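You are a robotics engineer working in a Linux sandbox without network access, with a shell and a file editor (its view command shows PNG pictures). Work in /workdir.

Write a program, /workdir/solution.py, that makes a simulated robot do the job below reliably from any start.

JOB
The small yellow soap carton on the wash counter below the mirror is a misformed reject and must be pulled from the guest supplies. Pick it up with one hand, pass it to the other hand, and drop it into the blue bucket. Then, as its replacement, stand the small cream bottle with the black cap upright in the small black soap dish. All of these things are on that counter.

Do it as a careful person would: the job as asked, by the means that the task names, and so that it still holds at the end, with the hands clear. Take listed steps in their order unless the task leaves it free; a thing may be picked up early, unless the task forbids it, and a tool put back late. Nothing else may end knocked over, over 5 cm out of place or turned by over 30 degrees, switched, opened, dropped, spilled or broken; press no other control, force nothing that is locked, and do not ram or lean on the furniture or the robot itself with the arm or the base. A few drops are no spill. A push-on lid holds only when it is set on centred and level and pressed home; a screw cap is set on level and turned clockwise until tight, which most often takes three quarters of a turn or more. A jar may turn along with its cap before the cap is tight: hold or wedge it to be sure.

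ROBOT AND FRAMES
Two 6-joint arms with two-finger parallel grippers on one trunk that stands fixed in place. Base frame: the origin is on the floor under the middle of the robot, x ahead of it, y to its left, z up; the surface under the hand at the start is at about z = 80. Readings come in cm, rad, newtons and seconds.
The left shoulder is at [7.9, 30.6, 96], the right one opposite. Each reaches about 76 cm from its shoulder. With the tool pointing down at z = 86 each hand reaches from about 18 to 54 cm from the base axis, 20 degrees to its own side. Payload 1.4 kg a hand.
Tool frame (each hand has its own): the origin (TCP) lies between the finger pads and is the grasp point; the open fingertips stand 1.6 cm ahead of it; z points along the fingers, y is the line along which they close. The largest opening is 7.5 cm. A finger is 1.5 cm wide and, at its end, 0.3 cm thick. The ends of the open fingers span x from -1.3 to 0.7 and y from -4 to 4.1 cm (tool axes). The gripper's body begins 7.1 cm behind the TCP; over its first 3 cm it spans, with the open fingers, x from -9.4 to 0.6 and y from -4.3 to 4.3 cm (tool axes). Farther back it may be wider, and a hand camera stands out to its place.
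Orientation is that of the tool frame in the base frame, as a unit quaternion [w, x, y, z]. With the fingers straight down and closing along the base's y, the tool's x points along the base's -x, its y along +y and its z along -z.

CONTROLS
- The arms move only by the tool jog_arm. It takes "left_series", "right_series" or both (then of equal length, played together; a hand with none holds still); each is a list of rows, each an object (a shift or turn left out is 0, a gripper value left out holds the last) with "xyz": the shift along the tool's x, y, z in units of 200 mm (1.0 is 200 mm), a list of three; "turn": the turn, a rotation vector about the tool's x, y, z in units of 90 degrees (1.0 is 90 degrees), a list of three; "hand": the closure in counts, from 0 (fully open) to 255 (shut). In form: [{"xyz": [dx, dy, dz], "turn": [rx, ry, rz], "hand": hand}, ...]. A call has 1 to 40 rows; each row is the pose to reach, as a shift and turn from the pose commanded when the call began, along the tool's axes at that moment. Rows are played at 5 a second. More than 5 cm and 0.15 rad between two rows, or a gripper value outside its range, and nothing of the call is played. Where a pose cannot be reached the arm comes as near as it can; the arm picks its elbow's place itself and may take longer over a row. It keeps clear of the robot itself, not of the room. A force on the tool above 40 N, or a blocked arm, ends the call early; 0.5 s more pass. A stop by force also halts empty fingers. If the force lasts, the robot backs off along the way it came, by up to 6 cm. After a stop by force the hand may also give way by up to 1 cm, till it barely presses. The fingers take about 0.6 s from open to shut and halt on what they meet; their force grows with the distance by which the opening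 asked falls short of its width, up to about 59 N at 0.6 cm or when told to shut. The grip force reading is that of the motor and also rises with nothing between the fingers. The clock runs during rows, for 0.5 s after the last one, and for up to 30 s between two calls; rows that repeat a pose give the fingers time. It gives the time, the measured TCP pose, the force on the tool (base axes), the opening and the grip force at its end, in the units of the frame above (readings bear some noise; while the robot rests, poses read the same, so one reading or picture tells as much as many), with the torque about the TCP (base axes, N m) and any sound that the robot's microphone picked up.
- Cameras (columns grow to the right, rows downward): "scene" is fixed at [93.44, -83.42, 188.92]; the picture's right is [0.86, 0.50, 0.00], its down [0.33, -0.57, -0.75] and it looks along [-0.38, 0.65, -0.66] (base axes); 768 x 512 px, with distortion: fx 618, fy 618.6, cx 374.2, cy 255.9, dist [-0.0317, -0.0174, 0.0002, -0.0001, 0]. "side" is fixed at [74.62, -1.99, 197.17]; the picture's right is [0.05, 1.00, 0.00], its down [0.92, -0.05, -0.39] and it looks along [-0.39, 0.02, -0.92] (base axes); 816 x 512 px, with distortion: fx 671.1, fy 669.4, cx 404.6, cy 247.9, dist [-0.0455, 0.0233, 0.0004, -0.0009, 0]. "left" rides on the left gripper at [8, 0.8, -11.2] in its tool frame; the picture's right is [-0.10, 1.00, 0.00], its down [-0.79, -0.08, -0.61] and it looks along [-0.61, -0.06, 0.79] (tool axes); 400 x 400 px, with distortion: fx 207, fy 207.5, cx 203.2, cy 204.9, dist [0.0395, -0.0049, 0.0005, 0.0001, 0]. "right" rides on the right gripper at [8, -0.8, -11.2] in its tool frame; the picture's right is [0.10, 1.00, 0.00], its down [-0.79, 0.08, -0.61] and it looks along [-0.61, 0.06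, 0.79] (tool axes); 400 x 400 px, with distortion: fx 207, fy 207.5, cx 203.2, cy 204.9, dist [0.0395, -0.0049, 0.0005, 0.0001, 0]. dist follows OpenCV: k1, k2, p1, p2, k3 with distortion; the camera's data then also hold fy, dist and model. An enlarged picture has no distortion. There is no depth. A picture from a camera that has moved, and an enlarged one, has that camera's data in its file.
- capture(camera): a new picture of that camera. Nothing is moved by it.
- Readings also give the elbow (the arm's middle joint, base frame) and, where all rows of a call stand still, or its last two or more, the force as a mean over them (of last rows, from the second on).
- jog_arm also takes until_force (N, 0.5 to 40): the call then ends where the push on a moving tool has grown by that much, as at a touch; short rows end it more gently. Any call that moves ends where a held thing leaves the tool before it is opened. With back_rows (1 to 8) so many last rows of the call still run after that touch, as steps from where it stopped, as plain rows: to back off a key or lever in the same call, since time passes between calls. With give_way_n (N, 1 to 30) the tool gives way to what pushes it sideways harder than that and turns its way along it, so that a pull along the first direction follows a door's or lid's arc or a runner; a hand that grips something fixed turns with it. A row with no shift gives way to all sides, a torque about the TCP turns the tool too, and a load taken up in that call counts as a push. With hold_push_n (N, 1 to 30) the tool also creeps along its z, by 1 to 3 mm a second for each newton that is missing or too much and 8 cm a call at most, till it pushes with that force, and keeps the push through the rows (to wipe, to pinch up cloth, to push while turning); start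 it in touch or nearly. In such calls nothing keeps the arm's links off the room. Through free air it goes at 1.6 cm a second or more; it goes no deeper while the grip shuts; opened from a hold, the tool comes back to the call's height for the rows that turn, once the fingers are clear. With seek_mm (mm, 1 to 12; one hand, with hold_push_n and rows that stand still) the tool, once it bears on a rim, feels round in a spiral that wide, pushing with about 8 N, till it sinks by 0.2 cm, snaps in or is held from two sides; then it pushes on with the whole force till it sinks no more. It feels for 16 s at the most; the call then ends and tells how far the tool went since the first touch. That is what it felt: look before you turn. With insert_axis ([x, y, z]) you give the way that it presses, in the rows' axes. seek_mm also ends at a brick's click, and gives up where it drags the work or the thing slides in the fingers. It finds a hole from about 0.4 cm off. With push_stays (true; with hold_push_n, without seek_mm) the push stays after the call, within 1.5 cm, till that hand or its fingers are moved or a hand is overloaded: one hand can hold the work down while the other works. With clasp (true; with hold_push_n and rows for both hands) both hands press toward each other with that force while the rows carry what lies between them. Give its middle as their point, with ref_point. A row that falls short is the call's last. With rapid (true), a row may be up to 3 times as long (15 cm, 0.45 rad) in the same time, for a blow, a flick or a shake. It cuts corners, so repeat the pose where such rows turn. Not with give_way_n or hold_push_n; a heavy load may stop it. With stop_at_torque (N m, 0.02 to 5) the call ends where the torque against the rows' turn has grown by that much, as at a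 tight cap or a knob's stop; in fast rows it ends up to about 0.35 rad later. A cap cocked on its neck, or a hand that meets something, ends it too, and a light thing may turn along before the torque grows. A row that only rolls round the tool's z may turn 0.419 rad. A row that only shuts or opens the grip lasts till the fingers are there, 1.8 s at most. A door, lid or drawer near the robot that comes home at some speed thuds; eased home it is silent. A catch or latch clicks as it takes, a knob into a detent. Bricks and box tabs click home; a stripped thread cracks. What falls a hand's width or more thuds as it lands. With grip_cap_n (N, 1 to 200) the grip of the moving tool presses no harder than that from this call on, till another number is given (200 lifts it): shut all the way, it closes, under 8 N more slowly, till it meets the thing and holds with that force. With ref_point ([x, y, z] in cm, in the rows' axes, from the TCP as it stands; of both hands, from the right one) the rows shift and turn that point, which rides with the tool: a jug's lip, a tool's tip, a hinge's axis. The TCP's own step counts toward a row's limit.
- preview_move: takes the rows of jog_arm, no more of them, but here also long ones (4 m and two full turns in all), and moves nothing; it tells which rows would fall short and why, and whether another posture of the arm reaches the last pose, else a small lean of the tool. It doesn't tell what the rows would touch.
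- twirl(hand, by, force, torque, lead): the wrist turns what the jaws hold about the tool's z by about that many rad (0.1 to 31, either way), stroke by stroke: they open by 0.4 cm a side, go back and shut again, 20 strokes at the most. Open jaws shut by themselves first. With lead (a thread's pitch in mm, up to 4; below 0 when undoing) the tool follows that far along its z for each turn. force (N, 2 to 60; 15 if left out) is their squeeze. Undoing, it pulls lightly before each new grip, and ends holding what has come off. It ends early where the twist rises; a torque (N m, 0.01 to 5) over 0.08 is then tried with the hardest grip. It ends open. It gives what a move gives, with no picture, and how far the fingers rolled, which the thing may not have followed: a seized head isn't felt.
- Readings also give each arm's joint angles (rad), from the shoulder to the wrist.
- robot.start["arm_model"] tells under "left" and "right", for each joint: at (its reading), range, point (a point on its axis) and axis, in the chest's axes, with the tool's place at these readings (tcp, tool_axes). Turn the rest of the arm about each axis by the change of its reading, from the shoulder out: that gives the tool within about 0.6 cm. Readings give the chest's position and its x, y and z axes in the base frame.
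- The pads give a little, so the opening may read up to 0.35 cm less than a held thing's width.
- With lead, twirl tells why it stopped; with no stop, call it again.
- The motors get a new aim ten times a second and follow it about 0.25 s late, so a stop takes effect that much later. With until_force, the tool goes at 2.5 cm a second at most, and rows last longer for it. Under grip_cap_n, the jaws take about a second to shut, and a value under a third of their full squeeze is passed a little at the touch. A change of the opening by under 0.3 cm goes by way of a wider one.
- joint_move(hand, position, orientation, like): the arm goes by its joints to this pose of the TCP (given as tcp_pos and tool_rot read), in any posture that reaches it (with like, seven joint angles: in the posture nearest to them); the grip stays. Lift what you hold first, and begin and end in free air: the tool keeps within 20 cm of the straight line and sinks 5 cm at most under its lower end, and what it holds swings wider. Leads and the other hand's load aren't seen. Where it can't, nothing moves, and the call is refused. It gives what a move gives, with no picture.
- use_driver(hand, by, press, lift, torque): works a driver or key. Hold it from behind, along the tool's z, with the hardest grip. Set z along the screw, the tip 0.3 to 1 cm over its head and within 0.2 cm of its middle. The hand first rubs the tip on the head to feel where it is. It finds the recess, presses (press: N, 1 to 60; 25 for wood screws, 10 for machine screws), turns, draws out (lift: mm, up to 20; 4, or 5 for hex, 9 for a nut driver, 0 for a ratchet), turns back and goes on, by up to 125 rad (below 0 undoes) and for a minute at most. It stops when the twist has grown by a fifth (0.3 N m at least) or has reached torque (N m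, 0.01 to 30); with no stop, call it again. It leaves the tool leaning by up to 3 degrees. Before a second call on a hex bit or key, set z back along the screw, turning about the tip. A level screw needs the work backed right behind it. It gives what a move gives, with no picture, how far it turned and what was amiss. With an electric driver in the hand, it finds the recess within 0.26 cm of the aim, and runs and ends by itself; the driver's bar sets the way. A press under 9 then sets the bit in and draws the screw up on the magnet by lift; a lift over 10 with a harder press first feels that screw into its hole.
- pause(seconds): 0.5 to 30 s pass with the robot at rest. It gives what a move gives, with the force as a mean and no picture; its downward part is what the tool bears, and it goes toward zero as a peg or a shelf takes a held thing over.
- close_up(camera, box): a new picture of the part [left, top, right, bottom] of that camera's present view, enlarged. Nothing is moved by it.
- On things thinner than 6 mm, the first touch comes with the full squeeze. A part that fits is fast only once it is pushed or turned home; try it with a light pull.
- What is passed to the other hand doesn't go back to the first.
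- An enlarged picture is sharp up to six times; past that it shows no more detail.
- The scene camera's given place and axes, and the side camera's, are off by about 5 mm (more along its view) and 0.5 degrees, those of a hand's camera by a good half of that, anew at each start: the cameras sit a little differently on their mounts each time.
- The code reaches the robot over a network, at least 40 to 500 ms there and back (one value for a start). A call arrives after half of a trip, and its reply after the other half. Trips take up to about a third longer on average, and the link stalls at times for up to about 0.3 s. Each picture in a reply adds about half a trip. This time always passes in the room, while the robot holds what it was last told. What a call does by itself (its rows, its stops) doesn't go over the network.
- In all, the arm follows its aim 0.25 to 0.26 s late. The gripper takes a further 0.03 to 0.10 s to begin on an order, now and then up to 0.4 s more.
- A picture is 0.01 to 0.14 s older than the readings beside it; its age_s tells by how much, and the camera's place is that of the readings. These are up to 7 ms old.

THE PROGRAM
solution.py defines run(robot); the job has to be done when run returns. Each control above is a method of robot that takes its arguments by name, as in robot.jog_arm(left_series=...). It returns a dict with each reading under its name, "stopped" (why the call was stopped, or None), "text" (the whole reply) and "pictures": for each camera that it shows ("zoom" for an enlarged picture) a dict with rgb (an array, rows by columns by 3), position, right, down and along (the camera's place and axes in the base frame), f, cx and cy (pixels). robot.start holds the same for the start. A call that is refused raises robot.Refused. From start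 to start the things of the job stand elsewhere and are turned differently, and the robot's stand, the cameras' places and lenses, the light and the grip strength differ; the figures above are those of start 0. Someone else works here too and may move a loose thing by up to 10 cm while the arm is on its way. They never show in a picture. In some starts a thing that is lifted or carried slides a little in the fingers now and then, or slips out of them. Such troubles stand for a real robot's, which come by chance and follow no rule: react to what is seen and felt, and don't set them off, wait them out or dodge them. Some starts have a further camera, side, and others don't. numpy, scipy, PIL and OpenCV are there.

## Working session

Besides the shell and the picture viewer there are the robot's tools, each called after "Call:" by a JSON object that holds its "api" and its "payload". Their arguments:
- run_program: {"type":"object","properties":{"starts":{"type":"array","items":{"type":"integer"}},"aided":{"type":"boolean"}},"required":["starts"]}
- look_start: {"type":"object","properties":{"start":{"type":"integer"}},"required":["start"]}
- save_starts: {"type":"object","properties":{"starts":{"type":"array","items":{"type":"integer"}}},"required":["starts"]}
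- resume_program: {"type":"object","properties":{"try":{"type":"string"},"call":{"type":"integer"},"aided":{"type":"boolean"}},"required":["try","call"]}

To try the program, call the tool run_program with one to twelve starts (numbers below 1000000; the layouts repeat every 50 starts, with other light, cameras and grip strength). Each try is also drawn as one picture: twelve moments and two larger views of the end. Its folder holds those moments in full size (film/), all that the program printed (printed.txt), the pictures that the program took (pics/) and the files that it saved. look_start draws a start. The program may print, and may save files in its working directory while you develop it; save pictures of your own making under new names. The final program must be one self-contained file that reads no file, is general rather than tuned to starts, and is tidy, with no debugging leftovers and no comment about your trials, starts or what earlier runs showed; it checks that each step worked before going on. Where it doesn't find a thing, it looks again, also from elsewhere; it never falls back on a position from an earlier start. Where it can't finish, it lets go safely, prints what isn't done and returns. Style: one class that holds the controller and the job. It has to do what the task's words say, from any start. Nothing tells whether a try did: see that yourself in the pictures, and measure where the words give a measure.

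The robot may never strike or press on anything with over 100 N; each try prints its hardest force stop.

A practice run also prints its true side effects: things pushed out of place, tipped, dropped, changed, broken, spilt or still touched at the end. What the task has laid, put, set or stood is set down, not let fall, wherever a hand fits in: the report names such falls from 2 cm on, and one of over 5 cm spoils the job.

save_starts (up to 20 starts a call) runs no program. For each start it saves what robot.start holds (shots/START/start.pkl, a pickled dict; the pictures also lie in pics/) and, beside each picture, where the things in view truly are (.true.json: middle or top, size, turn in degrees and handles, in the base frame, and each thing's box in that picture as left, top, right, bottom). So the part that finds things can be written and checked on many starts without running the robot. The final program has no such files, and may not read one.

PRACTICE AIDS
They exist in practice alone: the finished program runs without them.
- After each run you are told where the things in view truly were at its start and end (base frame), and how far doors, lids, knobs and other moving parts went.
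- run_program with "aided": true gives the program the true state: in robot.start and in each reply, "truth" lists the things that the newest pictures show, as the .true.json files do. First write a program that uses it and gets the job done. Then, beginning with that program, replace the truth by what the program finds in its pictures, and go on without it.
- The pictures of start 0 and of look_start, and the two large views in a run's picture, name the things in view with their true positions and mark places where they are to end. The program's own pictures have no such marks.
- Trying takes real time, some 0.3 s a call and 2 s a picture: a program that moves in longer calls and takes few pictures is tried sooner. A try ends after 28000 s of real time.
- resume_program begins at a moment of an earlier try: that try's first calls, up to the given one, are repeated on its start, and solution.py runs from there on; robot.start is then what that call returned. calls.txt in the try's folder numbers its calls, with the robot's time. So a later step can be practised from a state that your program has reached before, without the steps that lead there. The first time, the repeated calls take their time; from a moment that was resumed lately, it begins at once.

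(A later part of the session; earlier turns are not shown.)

```bash
cd /workdir && ls && cat mk.sh && wc -l core.py dev.py mock.py mc_c.py
```

```text
ben_b.py
cal_b.py
core.py
core_v1.py
core_v2.py
core_v3.py
core_v4.py
core_v5.py
core_v6.py
core_v6a.py
dev.py
e1.py
e2.py
e3.py
e4.py
e5.py
ed.py
exp1.py
exp2.py
exp3.py
feas.py
feas2.py
geo.py
kin.py
lay.py
m1.py
map_l.py
mc_c.py
mk.sh
mock.py
mont.py
off.py
ov.py
pics
runs
shots
show.py
solution.py
start0
summ.py
t_a.py
t_b.py
t_bias.py
t_clear.py
t_det.py
t_edge.py
t_err.py
t_fix2.py
t_fix3.py
t_fixed.py
t_fp.py
t_hand.py
t_ins.py
t_loc.py
t_marg.py
t_plan.py
t_room.py
t_sight.py
t_survey.py
t_tilt.py
t_tilt2.py
t_trk.py
t_y.py
t_y2.py
t_y3.py
t_y4.py
t_y5.py
tr.sh
tv.py
tv2.py
tv3.py
v
vis.py
#!/bin/bash
# ./mk.sh dev [opts] | final
if [ "$1" = final ]; then cp core.py solution.py; else cat core.py dev.py | sed "s/^OPTS = dict()/OPTS = dict($2)/" > solution.py; fi
python -c "import solution"
 1318 core.py
  147 dev.py
   54 mock.py
   31 mc_c.py
 1550 total
```

```bash
cd /workdir && sed -n 1,450p core.py
```

```text
"""Hand the reject soap carton over into the bucket, then stand the bottle in the soap dish.

Lengths are in cm and angles in rad. A pose is a pair (position, rotation matrix) in the base frame.
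"""
import cv2
import numpy as np
from scipy.spatial.transform import Rotation

COUNTER = 80.0
WORK_AREA = np.array([[32.0, -50.0], [78.0, 38.0]])
WALLS = np.array([84.0, 60.0])                            # the arms stay short of this x and this y
TRUNK = np.array([[2.0, 0.0, 88.0], [12.0, 40.0, 4.0]])   # middle and half size of the beam that bears the arms
UP = np.array([0.0, 0.0, 1.0])
HANDS = ("left", "right")
OTHER = {"left": "right", "right": "left"}

# The arm: yaw, shoulder, elbow, wrist pitch, wrist yaw, roll.
SHOULDER = {"left": np.array([6.0, 30.0, 96.0]), "right": np.array([6.0, -30.0, 96.0])}
LIMITS = np.array([[-2.5, 2.5], [-1.53, 2.05], [-9.0, 3.05], [-1.53, 1.53], [-1.53, 1.53], [-2.05, 2.05]])
UPPER_ARM, FOREARM, FOREARM_BEND, WRIST_LINK = 26.4, 25.23, 0.2403, 7.4
WRIST_TO_TCP = np.array([4.4, 0.0, 16.62])
PLAY = np.array([0.003, 0.009, 0.005, 0.007, 0.004, 0.006])   # by how much friction holds each joint back
CAMERA_RAY = np.array([-0.58, 0.0, 0.81])                     # from a hand's camera to its fingertips
OPEN = 7.5
GRIP_FORCE = 25.0
ASKEW = 0.3                                                   # a grip more askew than this only serves to fetch a thing
TAKING_GAP = 4.6
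TAKING_WAY = 9.5                                              # how far back the taking hand stops to look
DISCORD = 2.5                                                 # allowance for the two arms' readings to disagree
PARK = {"left": ([24.0, 42.0, 106.0], 0.0, 0.45), "right": ([32.0, -32.0, 106.0], 0.35, 0.45)}
MEETING = np.array([51.0, -11.0, 89.0])   # low over a part of the counter that both hands reach
LOOKOUTS = [([42.0, -18.0, 104.0], 0.6, 0.45), ([28.0, -45.0, 104.0], 0.2, 0.45), ([50.0, -28.0, 104.0], 1.2, 0.5)]

# The things, each about its own middle.
CARTON = np.array([6.0, 4.2, 1.7])
DRUMS = {"bottle": (1.55, 1.55, 4.65), "dish": (5.4, 5.4, 0.8), "bucket": (10.3, 15.0, 13.3)}
DISH_FLOOR = 0.5
UPRIGHT = 2                                            # which of a thing's axes is vertical as it usually rests
FALLEN = {"carton": [1, 0], "bottle": [0]}             # and which may be after a fall

# Planes of a prepared picture.
LIGHT, WARM, GREEN, YELLOW, BLUE, DARK, BLACK, COOL, GROUND, DEPTH = range(10)


def turn(axis, angle):
    """Rotation matrices about a named axis."""
    angle = np.asarray(angle, float)
    i = "xyz".index(axis)
    j, k = (i + 1) % 3, (i + 2) % 3
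    R = np.zeros(angle.shape + (3, 3))
    R[..., i, i] = 1.0
    R[..., j, j] = R[..., k, k] = np.cos(angle)
    R[..., k, j] = np.sin(angle)
    R[..., j, k] = -R[..., k, j]
    return R


def exp(vector):
    return Rotation.from_rotvec(vector).as_matrix()


def log(R):
    return Rotation.from_matrix(R).as_rotvec()


def back(R):
    return np.swapaxes(R, -1, -2)


def rotate(R, v):
    return (R @ np.asarray(v, float)[..., None])[..., 0]


def compose(a, b):
    return a[0] + rotate(a[1], b[0]), a[1] @ b[1]


def invert(a):
    return -rotate(back(a[1]), a[0]), back(a[1])


def shifted(pose, by):
    return pose[0] + by, pose[1]


def apart(a, b):
    """The distance and the angle between two poses."""
    return np.linalg.norm(a[0] - b[0]), np.linalg.norm(log(a[1].T @ b[1]))


def line(a, b, t):
    """The poses at fractions t of the straight way from one pose to another."""
    return a[0] + t[:, None] * (b[0] - a[0]), a[1] @ exp(t[:, None] * log(a[1].T @ b[1]))


def sideways(a, b):
    """The level distance between two poses."""
    return np.linalg.norm((a[0] - b[0])[:2])


def grid(*axes):
    return [g.ravel() for g in np.meshgrid(*axes, indexing="ij")]


def ramp(x, low, high):
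    return np.clip((x - low) / (high - low), 0.0, 1.0)


def eased(count):
    """Steps from 0 to 1 that begin and end gently."""
    t = np.linspace(0.0, 1.0, count)
    return t * t * (3 - 2 * t)


def tool_frame(heading, pitch, roll=0.0):
    """The tool leaning by pitch from straight down toward a heading."""
    return turn("z", heading) @ turn("y", np.pi - np.asarray(pitch)) @ turn("z", roll)


def bearing(v):
    return np.arctan2(v[..., 1], v[..., 0])


def standing(name, pose):
    return (name == "bottle") & (pose[1][..., 2, 2] > 0.7)


def way_off(tool, behind):
    """The way from a grip into free air: backward from a standing bottle, else upward."""
    ahead = turn("z", bearing(tool[1][..., 2]))[..., 0]
    return np.where(np.asarray(behind)[..., None], 2.5 * UP - 8.0 * ahead, 6.5 * UP)


def forward(shoulder, q):
    """The tool pose at joint angles q, and the shoulder, elbow and wrist on the way to it."""
    yaw = turn("z", q[..., 0])
    link = yaw @ turn("y", q[..., 1:4].sum(-1))
    root = shoulder + 2.0 * yaw[..., 0]
    elbow = root + UPPER_ARM * (yaw @ turn("y", q[..., 1]))[..., 2]
    wrist = elbow + FOREARM * (yaw @ turn("y", q[..., 1] + q[..., 2] - FOREARM_BEND))[..., 2]
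    R = link @ turn("x", q[..., 4]) @ turn("z", q[..., 5])
    return (wrist + WRIST_LINK * link[..., 2] + R @ WRIST_TO_TCP, R), (root, elbow, wrist, link)


def inverse(shoulder, pose):
    """Joint angles for tool poses; they lie outside the limits where a pose is out of reach."""
    w = pose[0] - pose[1] @ WRIST_TO_TCP - shoulder
    yaw = bearing(w)
    M = turn("z", -yaw) @ pose[1]
    pitch = np.arctan2(M[..., 0, 2], M[..., 2, 2]) % (2 * np.pi)
    r = np.hypot(w[..., 0], w[..., 1]) - 2.0 - WRIST_LINK * np.sin(pitch)
    z = w[..., 2] - WRIST_LINK * np.cos(pitch)
    cosine = (r * r + z * z - UPPER_ARM ** 2 - FOREARM ** 2) / (2 * UPPER_ARM * FOREARM)
    bend = np.arccos(np.clip(cosine, -1, 1))
    lift = np.arctan2(r, z) - np.arctan2(FOREARM * np.sin(bend), UPPER_ARM + FOREARM * np.cos(bend))
    elbow = bend + FOREARM_BEND - np.sqrt(2 * np.maximum(cosine - 1, 0.0))
    wrist = -np.arcsin(np.clip(M[..., 1, 2], -1, 1)), np.arctan2(M[..., 1, 0], M[..., 1, 1])
    return np.stack([yaw, lift, elbow, pitch - lift - elbow, *wrist], -1)


def slack(q):
    """How far an arm is from its joints' limits and from full stretch, as a length."""
    bend = q[..., 2] - FOREARM_BEND
    to_limit = np.minimum(q - LIMITS[:, 0], LIMITS[:, 1] - q).min(-1)
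    return np.minimum(30.0 * to_limit - 1.2, 13.0 * bend * np.abs(bend) - 0.6)


def hand_balls(gap):
    """Balls (x, y, z, radius) that fill the gripper and its camera, in the tool frame."""
    balls = []
    for z, r, rear, count in ((1.3, 0.3, -0.8, 3), (0.7, 0.36, -1.3, 3), (0.0, 0.45, -1.9, 3), (-0.8, 0.58, -2.6, 3),
                              (-1.9, 0.75, -3.5, 3), (-3.4, 1.05, -4.9, 3), (-5.6, 1.55, -9.7, 5)):
        balls += [(x, s * (gap / 2 + r - 0.1), z, r) for x in np.linspace(0.6 - r, rear + r, count) for s in (-1, 1)]
    balls += [(x, y, -8.0, 1.8) for x in (-1.0, -4.4, -7.8) for y in (-2.8, 0.0, 2.8)]
    balls += [(-4.4, 0.0, z, 3.3) for z in (-10.5, -13.5, -16.6)] + [(-8.2, 0.0, -10.0, 1.9)]
    balls += [(x, 0.0, -12.0, 1.1) for x in (0.0, 2.0, 4.0, 6.0)] + [(8.6, 0.0, -12.0, 2.0)]
    return np.array(balls)


def arm_balls(shoulder, q, hand):
    """Middles and radii of balls that fill an arm whose hand is made of the given balls."""
    (p, R), (root, elbow, wrist, link) = forward(shoulder, q)
    head = np.array([[-5.6, 0.0, 7.4], [-2.5, 0.0, 3.0], [0.0, 0.0, 0.0]])
    parts = [p[..., None, :] + hand[:, :3] @ back(R), wrist[..., None, :] + head @ back(link)]
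    for a, b, steps in ((wrist, elbow, (0.2, 0.4, 0.6, 0.8, 1.0)), (elbow, root, (0.25, 0.5))):
        parts.append(a[..., None, :] + np.array(steps)[:, None] * (b - a)[..., None, :])
    return np.concatenate(parts, -2), np.r_[hand[:, 3], 4.0, 3.8, 4.2, [4.6] * 5, 4.2, 4.2]


def thing_balls(name, pose):
    """Balls that fill the carton or the bottle."""
    if name == "carton":
        local = np.array([[x, y, 0.0, 1.0] for x in (-2.2, -0.7, 0.7, 2.2) for y in (-1.3, 0.0, 1.3)])
    else:
        local = np.array([[0.0, 0.0, z, 1.7] for z in np.linspace(-3.3, 3.3, 7)])
    return np.c_[pose[0] + local[:, :3] @ pose[1].T, local[:, 3]]


def between(a, b):
    """The least gap between two sets of balls, each given as middles and radii."""
    square = np.square(a[0]).sum(-1)[..., None] + np.square(b[0]).sum(-1)[..., None, :] - 2.0 * a[0] @ back(b[0])
    return (np.sqrt(np.maximum(square, 0.0)) - a[1][:, None] - b[1]).min((-1, -2))


def outside(excess):
    return np.linalg.norm(np.maximum(excess, 0.0), axis=-1) + np.minimum(excess.max(-1), 0.0)


def distance(points, name, pose):
    """Signed distance of points from a thing."""
    local = (points - pose[0]) @ pose[1]
    if name == "carton":
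        return outside(np.abs(local) - CARTON / 2)
    foot, top, half = DRUMS[name]
    radius = foot + (top - foot) * ramp(local[..., 2], -half, half)
    return outside(np.stack([np.hypot(local[..., 0], local[..., 1]) - radius, np.abs(local[..., 2]) - half], -1))


def drum(foot, top, z0, z1, n=20):
    a = np.arange(n) * 2 * np.pi / n
    return np.concatenate([np.c_[r * np.cos(a), r * np.sin(a), np.full(n, z)] for r, z in ((foot, z0), (top, z1))])


def finger_tip(sign):
    """The corners of an open finger's end, in the tool frame."""
    sections = (1.12, 0.47, -0.58, 0.3), (-1.98, 0.52, -3.23, 1.2)
    return np.array([[x, sign * (OPEN / 2 + t), z]
                     for z, front, rear, thick in sections for x in (front, rear) for t in (0.0, thick)])


CORNERS = np.array(grid(*[(-0.5, 0.5)] * 3)).T * CARTON

# Convex parts of each thing: corners, the plane that is higher inside than outside (None: any edge), and weight.
PARTS = {
    "carton": [(CORNERS, YELLOW, 1.0)],
    "carton from near": [(CORNERS, YELLOW, 0.5), (CORNERS, None, 0.5)],
    "dish": [(drum(4.5, 5.35, -0.8, 0.7, 32), DARK, 0.55), (drum(5.35, 5.35, 0.55, 0.75, 32), None, 0.45)],
    "bucket": [(drum(9.3, 13.4, -13.3, 13.1, 32), BLUE, 1.0)],
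    "bottle": [(drum(1.17, 1.17, 3.2, 4.62), BLACK, 0.48), (drum(1.55, 1.55, -3.52, 1.03), None, 0.27),
               (drum(1.5, 1.55, -4.55, 1.03), None, 0.17), (drum(1.35, 1.35, -4.4, -3.55), COOL, 0.08)],
    "bottle from above": [(drum(1.4, 1.2, 1.0, 4.65), DARK, 0.6), (drum(1.48, 1.48, -4.55, 1.1), None, 0.3),
                          (drum(1.4, 1.4, -4.5, -3.5), COOL, 0.1)],
    "fingers": [(finger_tip(1), None, 0.5), (finger_tip(-1), None, 0.5)],
}
BAND = {"carton": 0.55, "bottle": 0.45, "dish": 0.6, "bucket": 1.5, "fingers": 0.25}
FOOTPRINT = {"carton": 5.0, "bottle": 3.5, "dish": 7.0}
SURE = {"carton": 0.43, "bottle": 0.3, "dish": 0.35, "bucket": 0.35, "fingers": 0.3}
PLAIN = {"carton": 0.75, "bottle": 0.5, "dish": 0.6, "bucket": 0.7}


def project(view, points):
    """Column, row and depth of points in a picture."""
    d = (points - view["position"]) @ view["axes"]
    depth = np.maximum(d[..., 2:], 0.5)
    return np.concatenate([view["centre"] + view["f"] * d[..., :2] / depth, depth], -1)


def sample(view, at):
    return cv2.remap(view["planes"], at[..., :2].astype(np.float32), None, cv2.INTER_LINEAR)


def outline(corners, count, directions):
    """Evenly spaced points on the hull of projected corners, and the outward normals there."""
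    a = np.arange(directions) * 2 * np.pi / directions
    farthest = (corners[..., :2] @ np.array([np.cos(a), np.sin(a)])).argmax(1)
    hull = np.take_along_axis(corners, farthest[..., None], 1)
    edge = np.roll(hull, -1, 1) - hull
    length = np.linalg.norm(edge[..., :2], axis=-1) + 1e-6
    end = length.cumsum(1)
    at = end[:, -1:] * (np.arange(count) + 0.5) / count
    i = np.arange(len(corners))[:, None], (end[:, None, :] < at[..., None]).sum(-1)
    along = edge[i] / length[i][..., None]
    return hull[i] + along * (at - end[i] + length[i])[..., None], along[..., [1, 0, 2]] * [1, -1, 0]


def parts(view, name, R):
    """The parts by which a thing that is turned so is known in a picture."""
    if name == "carton" and view.get("near"):   # seen at a slant, its glossy faces lose their colour
        return PARTS["carton from near"]
    steep = name == "bottle" and R[2, 2] > 0.7 and view["position"][2] > COUNTER + 22.0
    return PARTS["bottle from above" if steep else name]


def match(view, name, poses, band, fine=True):
    """How well a picture shows a thing's outline at each of the poses, from 0 to 1."""
    total, detail = 0.0, (48, 64) if fine else (20, 16)
    for corners, plane, weight in parts(view, name, poses[1][0]):
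        at, normal = outline(project(view, poses[0][:, None] + corners @ back(poses[1])), *detail)
        step = normal * np.maximum(band * view["f"] / at[..., 2:], 1.2)
        inner, outer = sample(view, at - step), sample(view, at + step)
        seen = np.minimum(inner[..., DEPTH], outer[..., DEPTH]) > at[..., 2] * (name != "fingers")
        if plane is None:
            rise = np.linalg.norm((inner - outer)[..., :3] * (3.0, 7.0, 12.0), axis=-1) ** 2
            rise = rise / (1.0 + rise)
        else:
            rise = inner[..., plane] - outer[..., plane]
        rise, half = rise * seen, seen.shape[1] // 2
        paired = np.minimum(rise, np.roll(rise, half, 1)).sum(1) / ((seen & np.roll(seen, half, 1)).sum(1) + 1.0)
        share = seen.mean(1) / (0.7 * seen.mean(1) + 0.3)
        total = total + weight * share * (0.5 * rise.sum(1) / (seen.sum(1) + 1.0) + 0.5 * paired)
    return total


def grounded(view, name, places):
    """How surely there is counter around each of the places, from 0 to 1."""
    if name not in FOOTPRINT:
        return np.ones(len(places))
    ring = drum(FOOTPRINT[name], FOOTPRINT[name] + 1.5, COUNTER, COUNTER, 10)
    at = project(view, places[:, None] * [1, 1, 0] + ring)
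    around = sample(view, at)
    seen = around[..., DEPTH] > at[..., 2]
    return ramp((around[..., GROUND] * seen).sum(1) / (seen.sum(1) + 1.0), 0.15, 0.5)


def silhouette(view, points, shape):
    """The pixels within the hull of some points."""
    hull = cv2.convexHull(project(view, points)[:, :2].astype(np.int32))
    return cv2.fillConvexPoly(np.zeros(shape, np.uint8), hull, 1) > 0


def colours(rgb):
    """Lightness, warmth and greenness, on a scale on which shade changes only the first."""
    r, g, b = np.moveaxis(np.log(cv2.GaussianBlur(rgb.astype(np.float32), (0, 0), 0.9) + 10.0), -1, 0)
    return np.dstack([(r + g + b) / 3, r - b, g - 0.7 * r - 0.3 * b])


def counter_tone(view, colour):
    """The counter's own colour in a picture, and whether enough of the counter is in view to tell."""
    v, u = grid(np.arange(0, colour.shape[0], 6), np.arange(0, colour.shape[1], 6))
    rays = np.c_[(np.c_[u, v] - view["centre"]) / view["f"], np.ones(len(u))] @ view["axes"].T
    hits = view["position"] + rays * ((COUNTER - view["position"][2]) / np.minimum(rays[:, 2:], -1e-6))
    on_counter = (np.abs(hits[:, 0] - 60.0) < 18.0) & (np.abs(hits[:, 1]) < 52.0)
    enough = on_counter.sum() > 300
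    samples = colour[v, u][on_counter | ~enough]
    samples = samples[samples[:, LIGHT] >= np.percentile(samples[:, LIGHT], 25)]
    return np.median(samples[samples[:, WARM] >= np.percentile(samples[:, WARM], 50)], 0), enough


def cues(colour):
    """The planes by which the things are told from the counter, from colours relative to the counter's."""
    light, warm, green = np.moveaxis(colour, -1, 0)
    blue = ramp(-warm, 0.5, 0.75)
    not_red = ramp(green, -0.1, -0.05)
    lit = ramp(light + 3.0 * np.maximum(warm, 0.0), -1.1, -0.8)
    yellow = ramp(green, 0.02, 0.07) * ramp(warm, -0.35, -0.2) * lit
    dark = ramp(-light - 2.0 * warm, 0.4, 1.2) * (1.0 - blue) * not_red
    black = ramp(-light, 0.45, 1.35) * (1.0 - blue)
    cool = ramp(2.0 * green - warm, 0.08, 0.35) * (1.0 - blue) * ramp(-light, -0.2, 0.1)
    ground = ramp(warm, -0.28, -0.14) * ramp(light, -1.0, -0.7) * not_red
    return [light, warm, green, yellow, blue, dark, black, cool, ground]


def counter_edge(view):
    """How far ahead the counter begins."""
    steps = np.arange(26.0, 56.0, 0.5)
    x, y = grid(steps, np.arange(-46.0, 0.0, 2.0))
    at = project(view, np.c_[x, y, 0 * x + COUNTER]).reshape(len(steps), -1, 3)
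    there = sample(view, at)
    seen = there[..., DEPTH] > at[..., 2]
    ground = (there[..., GROUND] * seen).sum(1) / (seen.sum(1) + 1e-6)
    return steps[np.convolve(ground, np.repeat([1.0, -1.0], 8), "valid").argmax() + 6]


def rests(name, up):
    """The height and the orientations in which a thing rests on the counter with that axis of it vertical."""
    face = (turn("y", np.pi / 2), turn("x", np.pi / 2), np.eye(3))[up]
    if name == "carton":
        return COUNTER + CARTON[up] / 2, turn("z", np.arange(8) * np.pi / 8) @ face
    return COUNTER + DRUMS[name][up], turn("z", np.arange(1 if up == UPRIGHT else 20) * np.pi / 10) @ face


def vertical(pose):
    return np.abs(pose[1][2]).argmax()


def scan(view, name, area, up):
    """The few poses on the counter at which a thing's outline matches best; a low hand misjudges their height."""
    height, turns = rests(name, up)
    low = view["position"][2] < COUNTER + 20.0
    heights = height + (np.arange(-2.8, 3.6, 0.7) if low else np.zeros(1))
    x, y, z, k = grid(*(np.arange(*ends, 1.3 * BAND[name]) for ends in area.T), heights, np.arange(len(turns)))
    P, R = np.c_[x, y, z], turns[k]
    corners, plane, _ = parts(view, name, R[0])[0]
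    likely = np.pad(cv2.dilate(view["planes"][..., plane], np.ones((9, 9))) > 0.3, 1)
    u, v = np.clip(project(view, P + R @ corners.mean(0))[:, :2] + 1, 0, np.array(likely.shape[::-1]) - 1).astype(int).T
    P, R = P[likely[v, u]], R[likely[v, u]]
    score = np.zeros(len(P))
    for i in range(0, len(P), 5000):
        part = slice(i, i + 5000)
        score[part] = match(view, name, (P[part], R[part]), BAND[name], False) * grounded(view, name, P[part])
    found = []
    while len(found) < 3 and len(P) and score.max() > 0.08:
        i = score.argmax()
        found.append((P[i], R[i]))
        score[np.linalg.norm(P[:, :2] - P[i, :2], axis=1) < 7 * BAND[name]] = 0.0
    return found


def consensus(matches):
    """The pose on which the matches of several pictures agree best, and how strongly they support it."""
    best = 0.0, None
    for score, _, pose in (result for found in matches for result in found):
        near = [[(s, other[0]) for s, _, other in found
                 if apart(pose, other)[0] < 3.0 and vertical(pose) == vertical(other)] for found in matches]
        scores, places = zip(*(some[0] for some in near if some))
        weights = np.maximum(np.array(scores) - 0.2, 1e-6)
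        support = score + 0.6 * (weights.sum() - weights.max())
        if support > best[0]:
            best = support, (np.r_[np.average(places, 0, weights)[:2], pose[0][2]], pose[1])
    return best


def nearest_twin(pose, model):
    """Of the poses in which the carton looks the same, the one nearest to the model."""
    twins = [pose[1] * signs for signs in ((1, 1, 1), (1, -1, -1), (-1, 1, -1), (-1, -1, 1))]
    return pose[0], max(twins, key=lambda R: np.trace(R.T @ model[1]))


class Job:
    """The controller of both arms, and the job that they do. A step that fails raises RuntimeError."""

    def __init__(self, robot):
        self.robot = robot
        self.rng = np.random.default_rng(0)
        self.cameras = robot.start["pictures"]
        self.fixed = [camera for camera in self.cameras if camera not in HANDS]
        self.pose, self.gap = {}, {}
        self.mount = {side: np.zeros(3) for side in HANDS}    # where each hand camera truly sits, from its given place
        self.astray = {side: np.zeros(3) for side in HANDS}   # how far each arm's readings lie off the fixed cameras'
        self.tone = {}                                        # by camera: the counter's colour
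        self.things = {}                                      # poses of the things on the counter
        self.held = {}                                        # by hand: a thing's name and its pose in the tool frame
        self.width = {}                                       # by hand: the opening at which it holds that thing
        self.lost = set()                                     # things that are not where they were
        self.poor_views = []                                  # orientations in which a hand has failed to see a thing
        self.edge = WORK_AREA[0, 0]                           # where the counter begins
        self.drag = {side: np.zeros(6) for side in HANDS}     # by how much each joint's command leads it
        self.way_out = {}                                     # by hand: the place to back off to from close work
        self.heard = ""
        self.ready = self.passed = self.discarded = self.placed = False
        self.read(robot.start)

    def read(self, reply):
        for side in HANDS:
            w, x, y, z = reply[side + "_tool_rot"]
            self.pose[side] = reply[side + "_tcp_pos"] - self.astray[side], Rotation.from_quat([x, y, z, w]).as_matrix()
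            self.gap[side] = reply[side + "_gripper_width"]
        self.heard += str(reply.get("heard", ""))

    def align(self, sides, offset):
```

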